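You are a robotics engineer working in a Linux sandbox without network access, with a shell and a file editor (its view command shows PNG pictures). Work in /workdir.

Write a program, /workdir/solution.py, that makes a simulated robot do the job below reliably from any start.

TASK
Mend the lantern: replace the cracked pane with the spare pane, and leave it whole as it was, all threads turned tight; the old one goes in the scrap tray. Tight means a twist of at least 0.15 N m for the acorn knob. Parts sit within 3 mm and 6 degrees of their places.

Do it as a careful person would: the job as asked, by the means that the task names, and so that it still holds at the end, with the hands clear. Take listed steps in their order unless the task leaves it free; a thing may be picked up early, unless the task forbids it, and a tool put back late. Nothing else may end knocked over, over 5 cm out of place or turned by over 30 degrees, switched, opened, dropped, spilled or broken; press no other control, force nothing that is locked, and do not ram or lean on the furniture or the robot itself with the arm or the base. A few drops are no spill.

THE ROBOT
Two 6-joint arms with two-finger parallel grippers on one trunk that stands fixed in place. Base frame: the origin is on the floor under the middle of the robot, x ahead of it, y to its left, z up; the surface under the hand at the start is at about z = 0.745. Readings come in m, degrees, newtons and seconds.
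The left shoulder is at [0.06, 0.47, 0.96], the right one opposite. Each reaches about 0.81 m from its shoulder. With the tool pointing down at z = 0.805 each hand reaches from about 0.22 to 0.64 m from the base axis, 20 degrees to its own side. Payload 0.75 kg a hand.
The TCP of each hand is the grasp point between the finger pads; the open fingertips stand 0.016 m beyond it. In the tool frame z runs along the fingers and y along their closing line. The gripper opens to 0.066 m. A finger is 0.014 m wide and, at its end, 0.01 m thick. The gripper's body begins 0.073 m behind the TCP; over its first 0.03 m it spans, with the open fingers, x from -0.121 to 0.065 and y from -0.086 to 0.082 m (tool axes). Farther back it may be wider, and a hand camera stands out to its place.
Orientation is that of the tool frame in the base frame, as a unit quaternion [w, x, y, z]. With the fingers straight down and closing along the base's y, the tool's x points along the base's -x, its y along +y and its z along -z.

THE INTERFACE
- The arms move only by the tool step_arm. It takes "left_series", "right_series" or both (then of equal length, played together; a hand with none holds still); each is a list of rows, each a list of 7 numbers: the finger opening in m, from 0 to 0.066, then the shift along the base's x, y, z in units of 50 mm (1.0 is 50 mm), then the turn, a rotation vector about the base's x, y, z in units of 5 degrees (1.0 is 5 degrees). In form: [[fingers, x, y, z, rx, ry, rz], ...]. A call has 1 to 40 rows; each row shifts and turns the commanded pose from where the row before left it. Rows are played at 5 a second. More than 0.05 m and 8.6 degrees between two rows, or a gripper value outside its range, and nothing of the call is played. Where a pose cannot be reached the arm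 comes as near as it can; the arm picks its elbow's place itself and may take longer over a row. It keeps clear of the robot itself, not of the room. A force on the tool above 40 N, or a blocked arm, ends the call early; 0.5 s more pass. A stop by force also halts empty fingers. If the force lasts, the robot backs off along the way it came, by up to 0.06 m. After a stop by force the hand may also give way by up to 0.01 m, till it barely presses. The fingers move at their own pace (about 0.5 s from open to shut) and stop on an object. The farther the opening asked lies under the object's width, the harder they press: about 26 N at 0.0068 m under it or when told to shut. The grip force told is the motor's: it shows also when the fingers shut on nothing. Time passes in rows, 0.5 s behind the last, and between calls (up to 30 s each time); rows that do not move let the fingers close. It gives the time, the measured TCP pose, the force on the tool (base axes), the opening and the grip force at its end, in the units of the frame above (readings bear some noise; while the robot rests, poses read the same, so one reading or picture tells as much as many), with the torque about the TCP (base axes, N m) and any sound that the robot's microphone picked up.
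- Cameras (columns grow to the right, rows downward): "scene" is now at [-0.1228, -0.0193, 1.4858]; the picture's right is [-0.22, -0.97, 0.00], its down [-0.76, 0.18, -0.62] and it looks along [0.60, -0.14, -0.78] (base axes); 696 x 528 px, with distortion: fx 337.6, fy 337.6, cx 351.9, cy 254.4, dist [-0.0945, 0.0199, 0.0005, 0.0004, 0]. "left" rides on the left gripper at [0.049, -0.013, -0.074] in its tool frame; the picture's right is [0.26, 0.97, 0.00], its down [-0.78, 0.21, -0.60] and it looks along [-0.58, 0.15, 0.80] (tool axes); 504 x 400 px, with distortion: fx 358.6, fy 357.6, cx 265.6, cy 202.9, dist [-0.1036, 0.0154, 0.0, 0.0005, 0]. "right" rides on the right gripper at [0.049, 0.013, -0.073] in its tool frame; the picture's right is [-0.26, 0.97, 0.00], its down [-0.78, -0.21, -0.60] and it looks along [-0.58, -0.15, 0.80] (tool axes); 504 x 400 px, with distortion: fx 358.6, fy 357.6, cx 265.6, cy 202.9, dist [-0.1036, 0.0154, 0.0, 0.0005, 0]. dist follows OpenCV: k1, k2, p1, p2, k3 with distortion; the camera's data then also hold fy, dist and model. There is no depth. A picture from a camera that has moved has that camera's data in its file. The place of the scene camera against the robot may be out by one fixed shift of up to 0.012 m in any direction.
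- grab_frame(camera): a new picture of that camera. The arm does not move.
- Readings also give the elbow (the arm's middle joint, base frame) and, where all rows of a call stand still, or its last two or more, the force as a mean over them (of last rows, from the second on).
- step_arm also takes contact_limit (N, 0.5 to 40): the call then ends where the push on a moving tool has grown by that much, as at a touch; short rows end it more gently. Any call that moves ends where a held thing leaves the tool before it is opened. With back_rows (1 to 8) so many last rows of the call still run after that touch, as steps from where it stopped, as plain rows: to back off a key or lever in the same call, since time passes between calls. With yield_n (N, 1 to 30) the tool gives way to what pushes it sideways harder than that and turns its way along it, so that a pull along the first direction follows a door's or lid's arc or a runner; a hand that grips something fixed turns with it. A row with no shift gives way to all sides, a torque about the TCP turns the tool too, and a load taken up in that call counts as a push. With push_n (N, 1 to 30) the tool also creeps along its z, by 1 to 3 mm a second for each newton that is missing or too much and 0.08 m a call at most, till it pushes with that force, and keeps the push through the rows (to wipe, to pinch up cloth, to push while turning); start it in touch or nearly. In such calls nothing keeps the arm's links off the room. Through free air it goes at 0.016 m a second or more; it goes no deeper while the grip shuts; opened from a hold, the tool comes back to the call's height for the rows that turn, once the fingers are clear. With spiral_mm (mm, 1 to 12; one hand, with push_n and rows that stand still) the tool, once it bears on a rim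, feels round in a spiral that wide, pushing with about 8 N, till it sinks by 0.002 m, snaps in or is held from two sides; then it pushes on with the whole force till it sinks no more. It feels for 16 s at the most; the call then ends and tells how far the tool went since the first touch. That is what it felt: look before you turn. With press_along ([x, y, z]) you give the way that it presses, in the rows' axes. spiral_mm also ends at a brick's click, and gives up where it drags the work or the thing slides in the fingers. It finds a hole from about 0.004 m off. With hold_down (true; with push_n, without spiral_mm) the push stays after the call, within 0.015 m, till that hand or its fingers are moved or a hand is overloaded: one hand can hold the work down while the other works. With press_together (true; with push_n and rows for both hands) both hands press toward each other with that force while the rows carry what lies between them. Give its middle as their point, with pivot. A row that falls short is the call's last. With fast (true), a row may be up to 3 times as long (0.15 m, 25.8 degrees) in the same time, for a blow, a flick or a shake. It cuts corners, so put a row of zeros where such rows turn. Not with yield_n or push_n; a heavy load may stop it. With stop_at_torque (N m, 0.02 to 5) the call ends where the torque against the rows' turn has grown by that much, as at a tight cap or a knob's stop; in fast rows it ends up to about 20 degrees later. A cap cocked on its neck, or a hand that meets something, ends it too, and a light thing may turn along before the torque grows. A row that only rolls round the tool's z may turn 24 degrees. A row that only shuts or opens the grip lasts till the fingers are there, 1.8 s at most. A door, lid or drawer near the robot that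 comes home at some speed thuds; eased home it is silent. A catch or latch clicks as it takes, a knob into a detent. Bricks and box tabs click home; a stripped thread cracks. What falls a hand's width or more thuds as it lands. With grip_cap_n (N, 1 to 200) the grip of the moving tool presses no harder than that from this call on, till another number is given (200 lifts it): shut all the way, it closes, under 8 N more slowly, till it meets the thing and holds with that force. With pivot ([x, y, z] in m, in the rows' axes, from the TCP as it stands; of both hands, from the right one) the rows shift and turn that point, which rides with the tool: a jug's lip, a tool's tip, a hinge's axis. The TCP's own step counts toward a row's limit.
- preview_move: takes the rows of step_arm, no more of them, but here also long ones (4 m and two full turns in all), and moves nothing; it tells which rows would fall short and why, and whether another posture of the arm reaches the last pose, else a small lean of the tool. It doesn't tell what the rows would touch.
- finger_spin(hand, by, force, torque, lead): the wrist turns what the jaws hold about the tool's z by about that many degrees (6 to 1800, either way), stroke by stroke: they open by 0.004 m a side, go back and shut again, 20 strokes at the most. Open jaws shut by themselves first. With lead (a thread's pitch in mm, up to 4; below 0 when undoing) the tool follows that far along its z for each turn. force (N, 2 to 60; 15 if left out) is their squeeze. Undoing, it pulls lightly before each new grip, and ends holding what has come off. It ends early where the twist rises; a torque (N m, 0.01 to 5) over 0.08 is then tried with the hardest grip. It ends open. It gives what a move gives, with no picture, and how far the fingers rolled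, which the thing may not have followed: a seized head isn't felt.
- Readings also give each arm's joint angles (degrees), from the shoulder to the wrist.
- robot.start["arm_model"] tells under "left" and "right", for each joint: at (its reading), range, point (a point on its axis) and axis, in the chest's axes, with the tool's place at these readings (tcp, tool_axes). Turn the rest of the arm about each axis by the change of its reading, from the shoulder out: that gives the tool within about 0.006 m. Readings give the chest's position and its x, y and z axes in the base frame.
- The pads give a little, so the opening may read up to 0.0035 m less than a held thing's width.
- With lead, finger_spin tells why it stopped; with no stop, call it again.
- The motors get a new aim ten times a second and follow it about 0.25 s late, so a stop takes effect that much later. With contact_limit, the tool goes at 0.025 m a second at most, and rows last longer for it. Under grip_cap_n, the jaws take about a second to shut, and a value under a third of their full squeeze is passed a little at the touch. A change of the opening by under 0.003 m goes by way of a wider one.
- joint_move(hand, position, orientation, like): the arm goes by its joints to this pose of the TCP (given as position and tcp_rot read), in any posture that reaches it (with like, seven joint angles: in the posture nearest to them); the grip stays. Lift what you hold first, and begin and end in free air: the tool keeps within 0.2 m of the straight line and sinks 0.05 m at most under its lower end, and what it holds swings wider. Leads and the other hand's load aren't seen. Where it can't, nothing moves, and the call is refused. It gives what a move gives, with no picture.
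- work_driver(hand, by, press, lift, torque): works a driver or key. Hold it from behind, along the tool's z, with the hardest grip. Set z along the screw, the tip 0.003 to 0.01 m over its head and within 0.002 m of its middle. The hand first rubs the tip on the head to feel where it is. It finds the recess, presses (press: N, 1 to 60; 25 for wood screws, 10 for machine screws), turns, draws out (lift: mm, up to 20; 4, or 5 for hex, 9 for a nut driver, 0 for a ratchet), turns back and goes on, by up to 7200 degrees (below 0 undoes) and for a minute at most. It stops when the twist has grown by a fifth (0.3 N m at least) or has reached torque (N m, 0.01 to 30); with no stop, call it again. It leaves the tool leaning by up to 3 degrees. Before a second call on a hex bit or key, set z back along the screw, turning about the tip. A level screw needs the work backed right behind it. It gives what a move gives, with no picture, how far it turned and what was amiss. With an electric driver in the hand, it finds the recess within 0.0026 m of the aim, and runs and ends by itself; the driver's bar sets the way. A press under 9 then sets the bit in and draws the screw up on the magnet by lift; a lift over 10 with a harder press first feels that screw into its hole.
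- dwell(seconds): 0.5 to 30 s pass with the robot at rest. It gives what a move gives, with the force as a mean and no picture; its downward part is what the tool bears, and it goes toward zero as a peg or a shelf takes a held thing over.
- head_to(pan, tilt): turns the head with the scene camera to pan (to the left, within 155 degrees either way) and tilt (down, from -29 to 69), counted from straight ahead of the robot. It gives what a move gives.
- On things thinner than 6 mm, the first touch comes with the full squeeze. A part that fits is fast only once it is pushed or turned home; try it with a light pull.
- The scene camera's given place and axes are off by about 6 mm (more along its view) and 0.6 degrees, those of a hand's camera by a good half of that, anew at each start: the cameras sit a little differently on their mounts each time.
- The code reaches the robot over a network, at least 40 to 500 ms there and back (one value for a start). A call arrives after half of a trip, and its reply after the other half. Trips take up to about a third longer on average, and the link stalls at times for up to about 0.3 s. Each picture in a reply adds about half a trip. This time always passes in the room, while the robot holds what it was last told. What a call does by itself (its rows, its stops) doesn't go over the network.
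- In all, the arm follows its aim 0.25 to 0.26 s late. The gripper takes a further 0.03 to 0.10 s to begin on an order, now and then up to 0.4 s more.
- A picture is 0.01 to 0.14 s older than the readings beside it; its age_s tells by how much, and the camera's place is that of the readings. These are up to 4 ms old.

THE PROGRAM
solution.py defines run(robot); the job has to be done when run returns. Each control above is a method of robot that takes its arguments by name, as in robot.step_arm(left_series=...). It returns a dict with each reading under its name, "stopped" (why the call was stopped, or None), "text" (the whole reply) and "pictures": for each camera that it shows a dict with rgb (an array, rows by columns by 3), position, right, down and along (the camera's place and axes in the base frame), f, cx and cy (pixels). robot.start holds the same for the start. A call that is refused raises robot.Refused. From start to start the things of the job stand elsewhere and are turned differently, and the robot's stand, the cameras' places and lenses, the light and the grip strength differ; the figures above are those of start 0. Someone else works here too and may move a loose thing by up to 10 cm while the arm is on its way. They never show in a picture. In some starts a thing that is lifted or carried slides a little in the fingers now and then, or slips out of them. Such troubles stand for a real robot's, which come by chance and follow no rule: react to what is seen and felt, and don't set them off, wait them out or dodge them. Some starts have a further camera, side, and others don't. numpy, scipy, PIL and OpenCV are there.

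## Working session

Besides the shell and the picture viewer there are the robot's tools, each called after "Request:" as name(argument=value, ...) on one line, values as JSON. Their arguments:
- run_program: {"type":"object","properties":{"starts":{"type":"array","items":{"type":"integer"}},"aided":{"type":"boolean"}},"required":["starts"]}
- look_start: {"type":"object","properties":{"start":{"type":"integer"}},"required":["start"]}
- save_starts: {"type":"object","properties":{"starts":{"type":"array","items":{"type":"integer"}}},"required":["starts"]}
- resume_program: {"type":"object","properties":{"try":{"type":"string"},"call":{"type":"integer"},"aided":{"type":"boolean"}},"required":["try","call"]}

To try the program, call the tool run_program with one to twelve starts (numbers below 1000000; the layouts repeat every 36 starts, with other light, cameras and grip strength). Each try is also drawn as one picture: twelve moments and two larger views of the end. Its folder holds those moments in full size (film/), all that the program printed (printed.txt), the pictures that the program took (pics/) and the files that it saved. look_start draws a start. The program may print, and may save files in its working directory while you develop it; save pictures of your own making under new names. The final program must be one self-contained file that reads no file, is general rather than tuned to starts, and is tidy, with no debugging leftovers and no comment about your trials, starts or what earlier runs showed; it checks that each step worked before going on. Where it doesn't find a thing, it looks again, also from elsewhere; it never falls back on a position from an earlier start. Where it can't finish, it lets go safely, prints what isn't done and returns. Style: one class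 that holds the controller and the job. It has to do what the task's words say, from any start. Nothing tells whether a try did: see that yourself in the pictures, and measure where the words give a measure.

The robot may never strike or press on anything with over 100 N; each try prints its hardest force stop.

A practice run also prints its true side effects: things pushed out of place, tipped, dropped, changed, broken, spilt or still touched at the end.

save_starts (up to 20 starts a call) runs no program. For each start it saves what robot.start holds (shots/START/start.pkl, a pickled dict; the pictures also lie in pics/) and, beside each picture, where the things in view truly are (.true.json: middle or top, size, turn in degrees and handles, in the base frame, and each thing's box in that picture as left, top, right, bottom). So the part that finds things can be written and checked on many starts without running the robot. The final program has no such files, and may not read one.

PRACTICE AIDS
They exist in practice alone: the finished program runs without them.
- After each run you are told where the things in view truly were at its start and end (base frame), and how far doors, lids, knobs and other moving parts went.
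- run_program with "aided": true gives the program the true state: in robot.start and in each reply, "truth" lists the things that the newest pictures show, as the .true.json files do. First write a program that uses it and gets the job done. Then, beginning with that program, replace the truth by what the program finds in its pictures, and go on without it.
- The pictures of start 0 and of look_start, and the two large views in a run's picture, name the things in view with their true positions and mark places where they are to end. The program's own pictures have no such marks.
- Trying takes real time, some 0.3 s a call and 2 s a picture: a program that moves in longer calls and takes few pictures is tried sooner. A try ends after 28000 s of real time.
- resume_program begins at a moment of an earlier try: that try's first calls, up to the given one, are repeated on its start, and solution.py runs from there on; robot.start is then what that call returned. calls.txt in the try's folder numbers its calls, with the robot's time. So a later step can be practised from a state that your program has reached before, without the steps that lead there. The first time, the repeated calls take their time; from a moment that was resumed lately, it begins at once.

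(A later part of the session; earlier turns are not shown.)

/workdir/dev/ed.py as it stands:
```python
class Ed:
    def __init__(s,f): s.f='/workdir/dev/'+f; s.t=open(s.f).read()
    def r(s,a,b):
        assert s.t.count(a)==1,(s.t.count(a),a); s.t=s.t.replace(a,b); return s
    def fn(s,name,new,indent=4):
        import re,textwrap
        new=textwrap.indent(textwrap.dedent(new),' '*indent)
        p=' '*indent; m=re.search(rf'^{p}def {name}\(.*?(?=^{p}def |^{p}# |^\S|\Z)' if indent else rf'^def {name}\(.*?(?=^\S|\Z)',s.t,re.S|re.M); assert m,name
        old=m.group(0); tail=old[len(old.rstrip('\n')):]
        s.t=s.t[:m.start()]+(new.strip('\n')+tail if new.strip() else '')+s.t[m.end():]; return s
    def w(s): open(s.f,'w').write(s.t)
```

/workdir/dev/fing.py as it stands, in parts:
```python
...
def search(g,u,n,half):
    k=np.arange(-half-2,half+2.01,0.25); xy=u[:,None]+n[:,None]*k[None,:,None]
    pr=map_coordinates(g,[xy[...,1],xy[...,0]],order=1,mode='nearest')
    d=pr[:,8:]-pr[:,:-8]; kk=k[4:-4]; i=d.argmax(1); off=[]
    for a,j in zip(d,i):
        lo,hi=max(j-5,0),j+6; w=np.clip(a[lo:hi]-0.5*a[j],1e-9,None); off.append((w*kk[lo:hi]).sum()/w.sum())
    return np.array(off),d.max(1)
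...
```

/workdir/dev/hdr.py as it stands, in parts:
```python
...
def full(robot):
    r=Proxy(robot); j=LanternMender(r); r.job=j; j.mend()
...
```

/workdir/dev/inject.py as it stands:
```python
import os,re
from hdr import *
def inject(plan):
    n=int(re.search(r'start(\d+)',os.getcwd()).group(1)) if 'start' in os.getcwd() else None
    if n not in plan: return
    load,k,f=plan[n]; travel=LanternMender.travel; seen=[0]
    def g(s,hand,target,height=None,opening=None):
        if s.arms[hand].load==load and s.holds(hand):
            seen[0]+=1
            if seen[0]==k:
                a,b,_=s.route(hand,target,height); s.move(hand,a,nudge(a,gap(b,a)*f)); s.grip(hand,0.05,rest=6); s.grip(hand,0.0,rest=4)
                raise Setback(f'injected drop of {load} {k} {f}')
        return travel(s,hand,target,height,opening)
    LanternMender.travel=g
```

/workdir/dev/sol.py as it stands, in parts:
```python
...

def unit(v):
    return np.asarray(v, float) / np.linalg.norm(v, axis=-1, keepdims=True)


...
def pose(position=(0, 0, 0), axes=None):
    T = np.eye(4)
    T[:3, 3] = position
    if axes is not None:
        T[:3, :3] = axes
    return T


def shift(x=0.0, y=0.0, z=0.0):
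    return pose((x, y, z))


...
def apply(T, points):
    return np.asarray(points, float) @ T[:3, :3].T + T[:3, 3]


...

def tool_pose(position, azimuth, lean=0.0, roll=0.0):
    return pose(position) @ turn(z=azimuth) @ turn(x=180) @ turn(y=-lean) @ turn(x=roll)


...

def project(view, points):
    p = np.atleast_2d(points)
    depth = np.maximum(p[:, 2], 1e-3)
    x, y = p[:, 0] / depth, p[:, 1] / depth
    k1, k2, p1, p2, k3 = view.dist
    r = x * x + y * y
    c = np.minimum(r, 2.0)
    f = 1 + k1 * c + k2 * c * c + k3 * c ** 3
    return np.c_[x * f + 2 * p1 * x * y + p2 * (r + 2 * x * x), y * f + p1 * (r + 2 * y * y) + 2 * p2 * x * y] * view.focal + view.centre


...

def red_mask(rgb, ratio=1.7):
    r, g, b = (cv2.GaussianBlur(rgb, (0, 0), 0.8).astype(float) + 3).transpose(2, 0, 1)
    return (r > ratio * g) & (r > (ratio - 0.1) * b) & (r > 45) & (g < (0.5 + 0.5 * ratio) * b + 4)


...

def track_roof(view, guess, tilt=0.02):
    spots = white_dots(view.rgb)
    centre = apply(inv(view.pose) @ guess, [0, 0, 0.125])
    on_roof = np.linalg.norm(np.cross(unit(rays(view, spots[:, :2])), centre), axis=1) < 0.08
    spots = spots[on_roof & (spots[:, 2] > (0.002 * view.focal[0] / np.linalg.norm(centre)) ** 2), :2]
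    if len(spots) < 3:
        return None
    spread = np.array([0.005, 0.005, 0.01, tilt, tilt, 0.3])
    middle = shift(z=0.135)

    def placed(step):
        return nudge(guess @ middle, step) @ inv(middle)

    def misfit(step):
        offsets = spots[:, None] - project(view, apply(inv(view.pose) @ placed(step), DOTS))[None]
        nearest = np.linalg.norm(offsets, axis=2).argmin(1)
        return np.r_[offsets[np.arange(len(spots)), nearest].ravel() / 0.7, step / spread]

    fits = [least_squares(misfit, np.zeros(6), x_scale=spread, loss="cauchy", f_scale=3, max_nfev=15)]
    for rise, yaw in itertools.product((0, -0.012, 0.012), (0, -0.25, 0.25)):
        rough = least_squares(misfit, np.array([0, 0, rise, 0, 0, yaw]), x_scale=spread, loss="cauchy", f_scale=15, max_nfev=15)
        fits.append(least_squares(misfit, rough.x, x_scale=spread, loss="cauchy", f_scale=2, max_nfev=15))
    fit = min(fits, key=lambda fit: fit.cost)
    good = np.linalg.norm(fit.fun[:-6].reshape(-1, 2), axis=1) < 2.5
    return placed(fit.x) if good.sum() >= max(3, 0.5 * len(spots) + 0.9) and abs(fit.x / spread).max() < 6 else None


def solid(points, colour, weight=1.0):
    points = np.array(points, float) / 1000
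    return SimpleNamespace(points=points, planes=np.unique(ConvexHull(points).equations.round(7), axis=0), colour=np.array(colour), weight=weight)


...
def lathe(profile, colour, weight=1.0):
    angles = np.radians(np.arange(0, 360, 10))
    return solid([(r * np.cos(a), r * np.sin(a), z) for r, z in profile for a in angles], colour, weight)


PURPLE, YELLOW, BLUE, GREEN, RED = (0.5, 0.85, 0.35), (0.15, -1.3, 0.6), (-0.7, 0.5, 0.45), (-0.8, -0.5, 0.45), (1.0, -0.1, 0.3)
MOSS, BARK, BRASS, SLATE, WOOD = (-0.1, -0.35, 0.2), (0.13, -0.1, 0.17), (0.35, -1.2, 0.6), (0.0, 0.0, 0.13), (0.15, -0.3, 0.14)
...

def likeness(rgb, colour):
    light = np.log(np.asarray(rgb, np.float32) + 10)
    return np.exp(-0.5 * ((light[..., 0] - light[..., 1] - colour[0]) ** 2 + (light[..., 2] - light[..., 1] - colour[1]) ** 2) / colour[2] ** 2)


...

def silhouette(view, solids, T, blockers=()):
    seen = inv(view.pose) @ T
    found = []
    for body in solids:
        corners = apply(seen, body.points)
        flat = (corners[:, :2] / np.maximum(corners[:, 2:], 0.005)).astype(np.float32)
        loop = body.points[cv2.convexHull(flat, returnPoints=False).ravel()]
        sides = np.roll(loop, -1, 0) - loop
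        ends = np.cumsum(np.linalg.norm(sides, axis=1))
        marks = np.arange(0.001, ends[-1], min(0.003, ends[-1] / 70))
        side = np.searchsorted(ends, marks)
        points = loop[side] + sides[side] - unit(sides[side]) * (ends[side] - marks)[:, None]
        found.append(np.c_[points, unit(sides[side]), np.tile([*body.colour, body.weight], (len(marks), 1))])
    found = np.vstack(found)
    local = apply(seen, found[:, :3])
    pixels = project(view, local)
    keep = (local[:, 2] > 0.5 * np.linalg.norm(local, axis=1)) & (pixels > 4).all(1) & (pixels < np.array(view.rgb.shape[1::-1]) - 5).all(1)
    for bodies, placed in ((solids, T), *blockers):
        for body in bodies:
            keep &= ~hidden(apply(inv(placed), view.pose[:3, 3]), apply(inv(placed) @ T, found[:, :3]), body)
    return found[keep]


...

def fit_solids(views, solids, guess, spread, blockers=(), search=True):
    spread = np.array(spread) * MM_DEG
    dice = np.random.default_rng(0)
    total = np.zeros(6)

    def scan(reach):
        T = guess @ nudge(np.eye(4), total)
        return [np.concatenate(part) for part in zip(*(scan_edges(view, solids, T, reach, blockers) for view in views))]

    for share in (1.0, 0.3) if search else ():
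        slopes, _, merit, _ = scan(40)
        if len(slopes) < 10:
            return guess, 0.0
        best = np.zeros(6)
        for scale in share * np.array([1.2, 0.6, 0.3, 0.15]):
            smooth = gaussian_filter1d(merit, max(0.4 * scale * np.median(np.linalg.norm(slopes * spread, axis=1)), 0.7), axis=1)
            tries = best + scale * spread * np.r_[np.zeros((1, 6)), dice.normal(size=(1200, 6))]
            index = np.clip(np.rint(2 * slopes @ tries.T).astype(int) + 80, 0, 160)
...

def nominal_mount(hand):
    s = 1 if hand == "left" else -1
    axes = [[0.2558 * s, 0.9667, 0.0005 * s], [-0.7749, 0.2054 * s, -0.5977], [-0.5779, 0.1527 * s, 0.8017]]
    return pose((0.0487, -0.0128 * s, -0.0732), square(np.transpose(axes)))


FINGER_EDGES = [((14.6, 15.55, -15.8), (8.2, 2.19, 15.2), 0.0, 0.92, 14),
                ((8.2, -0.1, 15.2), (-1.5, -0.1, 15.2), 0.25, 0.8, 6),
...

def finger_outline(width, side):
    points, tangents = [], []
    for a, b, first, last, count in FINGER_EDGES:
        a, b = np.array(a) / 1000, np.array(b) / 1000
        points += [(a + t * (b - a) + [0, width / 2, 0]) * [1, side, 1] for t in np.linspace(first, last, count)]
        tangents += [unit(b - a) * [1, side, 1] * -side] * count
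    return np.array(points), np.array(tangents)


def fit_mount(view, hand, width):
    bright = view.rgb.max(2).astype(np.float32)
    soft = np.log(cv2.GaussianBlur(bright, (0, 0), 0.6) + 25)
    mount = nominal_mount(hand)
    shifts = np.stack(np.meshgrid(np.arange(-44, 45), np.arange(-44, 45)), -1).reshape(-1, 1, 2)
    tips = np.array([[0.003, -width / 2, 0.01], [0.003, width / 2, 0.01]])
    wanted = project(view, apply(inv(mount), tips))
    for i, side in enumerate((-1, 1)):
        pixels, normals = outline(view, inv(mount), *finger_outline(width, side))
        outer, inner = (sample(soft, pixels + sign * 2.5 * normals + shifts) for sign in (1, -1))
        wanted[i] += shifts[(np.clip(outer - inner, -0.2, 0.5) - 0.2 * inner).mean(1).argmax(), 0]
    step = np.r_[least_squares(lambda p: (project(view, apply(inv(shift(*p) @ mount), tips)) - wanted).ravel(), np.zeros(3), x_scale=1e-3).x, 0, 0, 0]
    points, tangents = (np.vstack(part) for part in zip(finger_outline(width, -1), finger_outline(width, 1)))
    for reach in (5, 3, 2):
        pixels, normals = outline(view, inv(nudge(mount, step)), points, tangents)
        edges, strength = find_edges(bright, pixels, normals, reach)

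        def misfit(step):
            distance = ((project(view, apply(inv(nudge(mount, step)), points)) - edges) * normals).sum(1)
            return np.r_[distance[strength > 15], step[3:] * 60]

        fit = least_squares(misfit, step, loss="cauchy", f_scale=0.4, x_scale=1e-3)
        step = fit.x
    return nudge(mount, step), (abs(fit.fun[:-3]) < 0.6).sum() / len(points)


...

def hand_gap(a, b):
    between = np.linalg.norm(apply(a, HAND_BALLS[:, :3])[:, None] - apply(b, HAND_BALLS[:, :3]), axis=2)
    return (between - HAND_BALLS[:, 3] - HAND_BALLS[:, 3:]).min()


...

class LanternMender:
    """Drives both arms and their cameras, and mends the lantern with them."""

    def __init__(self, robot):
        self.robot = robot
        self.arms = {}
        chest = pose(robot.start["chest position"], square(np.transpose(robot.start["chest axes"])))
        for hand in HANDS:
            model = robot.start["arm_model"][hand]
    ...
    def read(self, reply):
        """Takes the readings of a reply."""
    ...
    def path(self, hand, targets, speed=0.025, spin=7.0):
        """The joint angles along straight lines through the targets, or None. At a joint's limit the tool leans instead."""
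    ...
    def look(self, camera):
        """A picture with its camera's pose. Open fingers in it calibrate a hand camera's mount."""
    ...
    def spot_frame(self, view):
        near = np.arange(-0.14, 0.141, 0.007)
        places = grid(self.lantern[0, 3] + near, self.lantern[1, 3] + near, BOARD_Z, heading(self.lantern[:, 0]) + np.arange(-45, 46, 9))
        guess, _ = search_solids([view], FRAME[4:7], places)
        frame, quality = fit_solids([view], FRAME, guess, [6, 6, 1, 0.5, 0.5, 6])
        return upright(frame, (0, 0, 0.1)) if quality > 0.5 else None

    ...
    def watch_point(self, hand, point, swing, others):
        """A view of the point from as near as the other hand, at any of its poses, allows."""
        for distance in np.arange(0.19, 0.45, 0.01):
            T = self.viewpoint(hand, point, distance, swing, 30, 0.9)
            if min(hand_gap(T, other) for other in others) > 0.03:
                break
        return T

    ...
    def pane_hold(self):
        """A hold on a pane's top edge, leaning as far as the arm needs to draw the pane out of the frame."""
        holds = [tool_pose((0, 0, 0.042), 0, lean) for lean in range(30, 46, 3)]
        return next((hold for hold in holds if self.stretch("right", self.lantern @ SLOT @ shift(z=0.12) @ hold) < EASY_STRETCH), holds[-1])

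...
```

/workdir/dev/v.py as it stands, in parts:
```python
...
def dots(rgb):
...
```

```bash
cd /workdir/dev; cat > e10.py <<'E'
from ed import *
import re
def doc(e,docs,indent):
    p=' '*indent
    for name,text in docs.items():
        m=re.search(rf'^{p}def {name}\(.*\):\n',e.t,re.M); assert m,name
        assert not e.t[m.end():].lstrip().startswith('"""'),name
        e.t=e.t[:m.end()]+f'{p}    """{text}"""\n'+e.t[m.end():]
e=Ed('top.py')
head='''"""Mends the toadstool lantern: knob and roof off, cracked pane to the scrap tray, spare pane in, roof on, knob tight.

The left hand works the knob and the roof, the right hand the panes, and each watches the other with its camera.
Parts are located by fitting their shapes to the pictures. The arms are first calibrated on the dots of the roof.
Poses are 4 x 4 matrices in the base frame; lengths are in m and angles in degrees, joint angles in radians.
A step that fails raises RuntimeError; the robot then looks for everything anew and tries the step again.
"""
import itertools
from types import SimpleNamespace

import cv2
import numpy as np
from scipy.ndimage import gaussian_filter1d
from scipy.optimize import least_squares
from scipy.spatial import ConvexHull
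from scipy.spatial.transform import Rotation

UP = np.array([0.0, 0.0, 1.0])
MM_DEG = np.r_[[0.001] * 3, [np.pi / 180] * 3]

# The bench: its heights, and the height at which the tool passes over everything with each load
TABLE_Z = 0.745
BOARD_Z = 0.754
CLEAR_Z = {None: 0.99, "knob": 0.972, "lantern": 0.96, "roof": 1.015, "pane": 1.03}

# The arms
HANDS = ("left", "right")
OPEN = 0.066
TRUNK_X = 0.12  # the tool stays ahead of this
JOINTS = [0, 1, 3, 4, 5, 6]  # the readings that belong to moving joints
LIMIT_MARGINS = np.radians([[3, -3], [3, -3], [3, -3], [3, -3], [114, -3], [3, -3]])  # the wide one keeps the wrist bent one way
WRIST = 0.2  # from the wrist to the TCP
FULL_STRETCH, EASY_STRETCH = 0.598, 0.587  # from the shoulder to the wrist
SLACK = np.radians([0.15, 0.7, 0.25, 0.2, 0.2, 0.2])  # how far friction lets each joint trail its aim
SAG = np.array([0, 0.041, 0.023, 0.05, 0.025, 0])  # radians for each metre of lever
STIFFNESS = np.array([43, 265, 227, 10.4, 37, 10.4])  # N m for each radian
BETWEEN_FINGERS, PAST_PANE = (0, -0.15, 1), (-0.4, -0.33, 1)  # free lines of sight of a hand's camera
HAND_BALLS = np.array([  # the hand's bulk in the tool frame: x, y, z, radius
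    [0, -0.06, -0.095, 0.028], [0, 0.06, -0.095, 0.028], [0, 0, -0.1, 0.035], [0, 0, -0.16, 0.04], [-0.05, 0, -0.11, 0.025],
    [-0.095, 0, -0.12, 0.03], [0.049, 0, -0.085, 0.02], [0, -0.035, -0.045, 0.022], [0, 0.035, -0.045, 0.022]])
FINGER_EDGES = [  # as the hand's camera sees them: two ends in mm, the stretch between them that is used, its number of points
    ((14.6, 15.55, -15.8), (8.2, 2.19, 15.2), 0.0, 0.92, 14),
    ((8.2, -0.1, 15.2), (-1.5, -0.1, 15.2), 0.25, 0.8, 6),
    ((-1.5, -0.1, 15.2), (-18.0, 4.54, -30.8), 0.06, 1.0, 16)]


# Poses and kinematics

'''
e.t=head+e.t[e.t.index('def unit('):]
a=e.t.index('FINGER_EDGES = [((14.6'); e.t=e.t[:a]+e.t[e.t.index('def finger_outline'):]
# move the shapes ahead of the vision code
a,b=e.t.index('def solid('),e.t.index('def likeness(')
old=e.t[a:b]; e.t=e.t[:a]+e.t[b:]
shapes='# The parts. Frame and roof have their origin under the middle of the lantern\'s foot, the knob under its own foot.\n\n'+old[:old.index('PURPLE, YELLOW')]+'''# Colours as log(red / green), log(blue / green) and a tolerance
PURPLE, YELLOW, BLUE, GREEN, RED = (0.5, 0.85, 0.35), (0.15, -1.3, 0.6), (-0.7, 0.5, 0.45), (-0.8, -0.5, 0.45), (1.0, -0.1, 0.3)
MOSS, BARK, BRASS, SLATE, WOOD = (-0.1, -0.35, 0.2), (0.13, -0.1, 0.17), (0.35, -1.2, 0.6), (0.0, 0.0, 0.13), (0.15, -0.3, 0.14)
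WHITE = np.array([1.06, 1.0, 0.895])  # red, green and blue of a white dot in the room's light

POSTS = [block(x, y, (14, 108), BARK) for x in ((-45.5, -32.3), (32.3, 45.5)) for y in ((-45.5, -32.3), (32.3, 45.5))]
SOUND_PANES = [block((37.3, 40.3), (-35, 35), (14, 106), YELLOW, 0.2), block((-40.3, -37.3), (-35, 35), (14, 106), BLUE, 0.2),
               block((-35, 35), (37.3, 40.3), (14, 106), GREEN, 0.2)]
FOOT_AND_ROD = [lathe([(68, 0), (68, 14)], MOSS, 0.5), lathe([(3.5, 75), (3.5, 157), (2, 169)], BRASS, 0.3)]
FRAME = POSTS + SOUND_PANES + FOOT_AND_ROD
GLAZED_FRAME = FRAME + [block((-35, 35), (-40.4, -37.4), (14, 106), PURPLE, 0.2)]
LANTERN = [lathe([(72, 0), (78, 120), (20, 195)], RED)]

PANE = [block((-35, 35), (-1.5, 1.5), (-46, 46), PURPLE)]
RACKED_PANE = [block((-35, 35), (-1.5, 1.5), (-32, 46), PURPLE)]
SLOT = shift(0, -0.0389, 0.06)  # the purple pane's place in the frame
MOUTH = shift(0, -0.0389, 0.108)  # the top of its grooves

ROOF = [lathe([(76, 108), (73, 120), (58, 131), (30, 140), (15, 158)], RED)]
ROOF_MIDDLE, ROOF_RIM = (0, 0, 0.135), 0.108
DOT_RADII = np.array([27.13, 31.98, 35.19, 38.23, 40.86, 43.35, 45.82, 47.99, 50.28,
                      52.44, 54.45, 56.61, 58.50, 60.40, 62.42, 64.21, 66.11]) / 1000
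DOT_HEIGHTS = np.array([142.45, 141.67, 140.88, 140.19, 139.55, 138.69, 138.05, 137.21, 136.35,
                        135.60, 134.55, 133.68, 132.66, 131.46, 130.43, 129.03, 127.70]) / 1000
DOT_ANGLES = 2.4 * np.arange(len(DOT_RADII))  # the white dots lie on a spiral, so they tell the roof's heading too
DOTS = np.c_[DOT_RADII * np.cos(DOT_ANGLES), DOT_RADII * np.sin(DOT_ANGLES), DOT_HEIGHTS]

KNOB = [lathe([(11.5, 0), (13, 4), (12.5, 14), (11.5, 22), (8, 28), (2, 33)], BRASS)]
KNOB_MIDDLE, KNOB_WAIST, KNOB_SEAT = (0, 0, 0.014), 0.0225, 0.158
KNOB_POSTURES = [np.eye(4)] + [shift(z=0.0127) @ turn(z=yaw) @ turn(y=92) @ shift(z=-0.014) for yaw in range(0, 360, 15)]
KNOB_LEANS = (-32, 48)  # how far the hand can lean either way over the board
TIGHT = 0.15  # N m

TRAY = [block((-75, 75), (-62.5, 62.5), (0, 18), SLATE)]
TRAY_HALF = np.array([0.075, 0.0625])

# Finger openings at which a part is properly gripped; the lantern is held by its knob
WIDTHS = {"knob": (0.0205, 0.034), "lantern": (0.0205, 0.0275), "roof": (0.0255, 0.0325), "pane": (0.0008, 0.006)}


# Cameras

'''
e.r('def project(',shapes+'def project(')
def cut(name):
    m=re.search(rf'^def {name}\(.*?(?=^\S|\Z)',e.t,re.S|re.M); e.t=e.t[:m.start()]+e.t[m.end():]; return m.group(0).rstrip('\n')+'\n\n\n'
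pose_fns=''.join(cut(n) for n in ('tilt','apart','upright','level','grid')); gap_fn=cut('hand_gap'); mount=''.join(cut(n) for n in ('nominal_mount','finger_outline','fit_mount'))
e.r('def tool_pose(',pose_fns+'def tool_pose(').r('# The parts. Frame',gap_fn+'# The parts. Frame')
e.r('def red_mask(',mount+'# Finding the roof by its dots\n\ndef red_mask(')
e.r('def likeness(','# Finding parts by their outline and colour\n\ndef likeness(')
doc(e,dict(
 rot='The rotation matrix of a rotation vector.', rotvec='The rotation vector of a matrix or a pose.',
 turn='A pure turn, by a rotation vector in degrees.',
 gap='The shift and the rotation vector that take T to the target.', nudge='T after such a shift and turn.',
 heading='The direction of a vector seen from above.', square='The nearest rotation matrix.',
 tilt='The angle of a pose\'s z against the vertical.', apart='The distance of two places, seen from above.',
 upright='The upright pose at height z that stands under a point of T, with its heading.',
 level='T made upright about one of its points, if it leans only a little.', grid='Upright poses at all these places and headings.',
 tool_pose='The tool pointing down with its x toward the azimuth, then leaning toward that side.',
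 forward='The tool\'s pose at these joint angles, and its Jacobian.', inverse='The joint angles near q that put the tool at the target.',
 hand_gap='The free distance between two hands at these tool poses.',
 solid='A convex body through points in mm; the weight tells how far its edges are trusted.',
 block='A box with these limits along x, y and z.', lathe='A round body with these radii at these heights.',
 project='The pixels of points given in the camera\'s frame.', rays='The lines of sight through pixels, in the camera\'s frame.',
 sample='The image\'s values at a table of fractional pixels.',
 outline='The pixels of points on an edge, and the edge\'s normals in the picture.',
 find_edges='Where the image brightens most along each normal, and by how much.',
 nominal_mount='Where a hand\'s camera is meant to sit in the tool frame.', finger_outline='Points and tangents on the edges of one finger.',
 fit_mount='The camera\'s pose in the tool frame, from the outline of the open fingers, and the share of that outline that fits.',
 white_dots='The white spots with red all round them: column, row and area.',
 fit_dots='Refines the roof\'s pose on the spots that lie near its dots. Gives a score and the pose.',
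 find_roof='The roof\'s pose in the camera\'s frame, from matching triples of spots with triples of dots; None if none fits.',
 track_roof='The roof\'s pose near a guess, from as few as three dots; None if they do not fit.',
 likeness='From 0 to 1, how much each pixel is of this colour, whatever its brightness.',
 hidden='Which of the points the body hides from the eye.',
 silhouette='The visible points on the solids\' outlines, each with its tangent, colour and weight.',
 scan_edges='Scans across the outline: how its points move with the pose, the contrast and merit along each scan, their weights.',
 fit_solids='Fits the outline to the views, about spread (mm, degrees) round the guess. Gives the pose and the share that fits.',
 search_solids='The place at which the solids cover most of their colour and have least of it round them, with its score.',
 shade='Each pixel\'s brightness against that of the board.',
 patches='The convex outlines of the patches of a mask.', shadow='The outline of a body in the picture.',
 overlap='The area that two outlines share, against the area they cover together.',
 under='The point at height z that is seen in the middle of an outline.',
 match_patches='Slides the body level till it covers its patch in each view. Gives the overlap and the pose.',
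 map_board='Cells on the board, the free room round each, and points well beyond the board, where other things may stand.'),0)
e.r('def tool_pose(position, azimuth, lean=0.0, roll=0.0):','def tool_pose(position, azimuth, lean=0.0):').r(' @ turn(y=-lean) @ turn(x=roll)',' @ turn(y=-lean)')
e.r('def track_roof(view, guess, tilt=0.02):','def track_roof(view, guess, looseness):').r('0.01, tilt, tilt, 0.3]','0.01, looseness, looseness, 0.3]')
e.r('blockers=(), search=True):','blockers=()):').r('for share in (1.0, 0.3) if search else ():','for share in (1.0, 0.3):')
e.t=e.t.rstrip('\n')+'\n\n\n'
e.w()
e=Ed('cls.py')
e.t=e.t[e.t.index('class LanternMender'):].replace('Setback','RuntimeError')
e.r('FRAME[4:7]','SOUND_PANES')
doc(e,dict(
 to_wrist='The vector from the shoulder to the wrist with the tool at T.', reach='The distance of places from the shoulder, seen from above.',
 joints_for='The joint angles for a tool pose, or for the nearest one that the arm is long enough for.',
 settle='Brings the tool itself to the target, within limits in mm and degrees.',
 holds='Whether the hand\'s load is still between its fingers.', back_off='Goes straight up.', draw_back='Goes back along the fingers.',
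 spot_frame='The open frame\'s pose if the view shows it near its last place.', see_frame='The frame\'s exact pose, from views of it at its known place.',
 spot_tray='The scrap tray\'s pose if the view shows it.', spot_spare='The pose of the spare pane if the view shows it standing in the rack.',
 spot_knob='The loose knob\'s pose if a brass patch in the view proves to be the knob on a closer look.',
 survey='Finds the lantern, calibrates the arms on it, and finds the rest.',
 bring_lantern='Moves the lantern to where both hands reach it, and measures it there.',
 approach_knob='Brings the open left hand round the knob on the rod.', regrip_knob='Lets the knob go, rolls the wrist to an angle and grips again.',
 unscrew_knob='Breaks the knob loose and turns it, stroke by stroke, till it comes off.',
 remove_knob='Takes the knob off the rod and stands it on the board.',
 fit_knob='Screws the knob on tight, and checks by a look that it and the roof are seated.',
 take_roof='Measures the frame from where the hand will hold the roof over it, then picks the roof up.',
 fit_roof='Puts the roof on, and sets it right till a look shows it square on the frame.',
 pane_in_tray='Tells by a look whether a purple pane lies in the tray.', scrap_pane='Draws the cracked pane out and lays it in the tray.',
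 take_spare='Measures the spare pane in its rack and takes it.',
 watch_pane='The left tool\'s pose for watching the pane go in, clear of the right hand all the way down.',
 aim_pane='Brings the held pane\'s lower edge to a place over the grooves, in mm, tipped in its own plane.',
 insert_pane='Slides the held pane down its grooves and lets go.',
 fit_pane='Puts the spare pane in, and presses it down till a look shows it seated.',
 attempt='Does a step, with a new look at everything before each further try. Tells whether it worked.',
 mend='The whole job, step by step.'),4)
e.w()
E
python3 e10.py && ./mk; sed -i 's/Setback/RuntimeError/' inject.py; wc -l sol.py; awk 'length>150' sol.py | wc -l; awk 'length>150 {print FILENAME":"FNR": "length}' top.py cls.py | tr '\n' ' '; grep -n "\bUP\b" sol.py
```

```text
1813 sol.py
5
top.py:260: 158 cls.py:164: 151 cls.py:589: 163 cls.py:711: 161 cls.py:1045: 151 18:UP = np.array([0.0, 0.0, 1.0])
```

```bash
cd /workdir/dev; sed -n 260p top.py; sed -n '164p;589p;711p;1045p' cls.py; python3 - <<'E'
import ast,re
t=open('sol.py').read(); tree=ast.parse(t)
names=[n.name for n in ast.walk(tree) if isinstance(n,ast.FunctionDef)]+[x.id for n in tree.body if isinstance(n,ast.Assign) for tt in n.targets for x in ast.walk(tt) if isinstance(x,ast.Name)]
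print('unused:',[n for n in set(names) if len(re.findall(rf'\b{n}\b',t))<2])
print('no doc:',[n.name for n in tree.body+tree.body[-2].body if isinstance(n,ast.FunctionDef) and not ast.get_docstring(n)])
E
```

```text
    return cv2.remap(image.astype(np.float32, copy=False), np.clip(xy, -1e4, 1e4).astype(np.float32), None, cv2.INTER_LINEAR, borderMode=cv2.BORDER_REPLICATE)
        self.read(self.robot.joint_move(hand=hand, position=T[:3, 3].tolist(), orientation=[w, x, y, z], like=np.degrees(np.insert(q, 2, 0)).tolist()))
        hand, hold = min(((hand, tool_pose(waist, azimuth, lean)) for hand in HANDS for azimuth in range(0, 360, 10) for lean in range(0, 36, 5)), key=awkwardness)
            choices = [[tool_pose(apply(knob, KNOB_MIDDLE), heading(knob[:, 2]) + about, lean) @ shift(-0.003, 0, -0.01) for about, lean in way] for way in ways]
        return self.watch_point("left", apply(mouth, (0, 0, -0.013)), swing, [mouth @ shift(z=z) @ self.pane_hold() for z in (0.075, 0.05, 0, -0.048)])
unused: ['__init__', 'UP', 'run']
no doc: ['unit', 'pose', 'shift', 'inv', 'apply', 'wrap', 'red_mask', 'tray_likeness', 'board_likeness', 'brass_mask', 'run', '__init__', 'nearer', 'grip', 'release']
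```

```bash
cd /workdir/dev; cat > e11.py <<'E'
from ed import *
e=Ed('top.py')
e.r('UP = np.array([0.0, 0.0, 1.0])\n','')
e.r('''    return cv2.remap(image.astype(np.float32, copy=False), np.clip(xy, -1e4, 1e4).astype(np.float32), None,''','''    xy = np.clip(xy, -1e4, 1e4).astype(np.float32)
    return cv2.remap(image.astype(np.float32, copy=False), xy, None,''')
e.w()
e=Ed('cls.py')
e.r('''        self.read(self.robot.joint_move(hand=hand, position=T[:3, 3].tolist(), orientation=[w, x, y, z], like=np.degrees(np.insert(q, 2, 0)).tolist()))''',
'''        like = np.degrees(np.insert(q, 2, 0)).tolist()
        self.read(self.robot.joint_move(hand=hand, position=T[:3, 3].tolist(), orientation=[w, x, y, z], like=like))''')
e.r('''        hand, hold = min(((hand, tool_pose(waist, azimuth, lean)) for hand in HANDS for azimuth in range(0, 360, 10) for lean in range(0, 36, 5)), key=awkwardness)''',
'''        holds = [tool_pose(waist, azimuth, lean) for azimuth in range(0, 360, 10) for lean in range(0, 36, 5)]
        hand, hold = min(itertools.product(HANDS, holds), key=awkwardness)''')
e.r('''            choices = [[tool_pose(apply(knob, KNOB_MIDDLE), heading(knob[:, 2]) + about, lean) @ shift(-0.003, 0, -0.01) for about, lean in way] for way in ways]''',
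'''            middle, tip = apply(knob, KNOB_MIDDLE), heading(knob[:, 2])
            choices = [[tool_pose(middle, tip + about, lean) @ shift(-0.003, 0, -0.01) for about, lean in way] for way in ways]''')
e.r('''        return self.watch_point("left", apply(mouth, (0, 0, -0.013)), swing, [mouth @ shift(z=z) @ self.pane_hold() for z in (0.075, 0.05, 0, -0.048)])''',
'''        way_down = [mouth @ shift(z=z) @ self.pane_hold() for z in (0.075, 0.05, 0, -0.048)]
        return self.watch_point("left", apply(mouth, (0, 0, -0.013)), swing, way_down)''')
e.w()
E
python3 e11.py && ./mk; cp sol.py sol_v8.py; cat > /workdir/solution.py <<'E'
import sys; sys.path.insert(0,'/workdir/dev')
from inject import *
def run(robot):
    inject({142:('roof',2,0.9),139:('roof',1,0.6),140:('roof',2,0.55)})
    full(robot)
E
```

```text
(no output)
```

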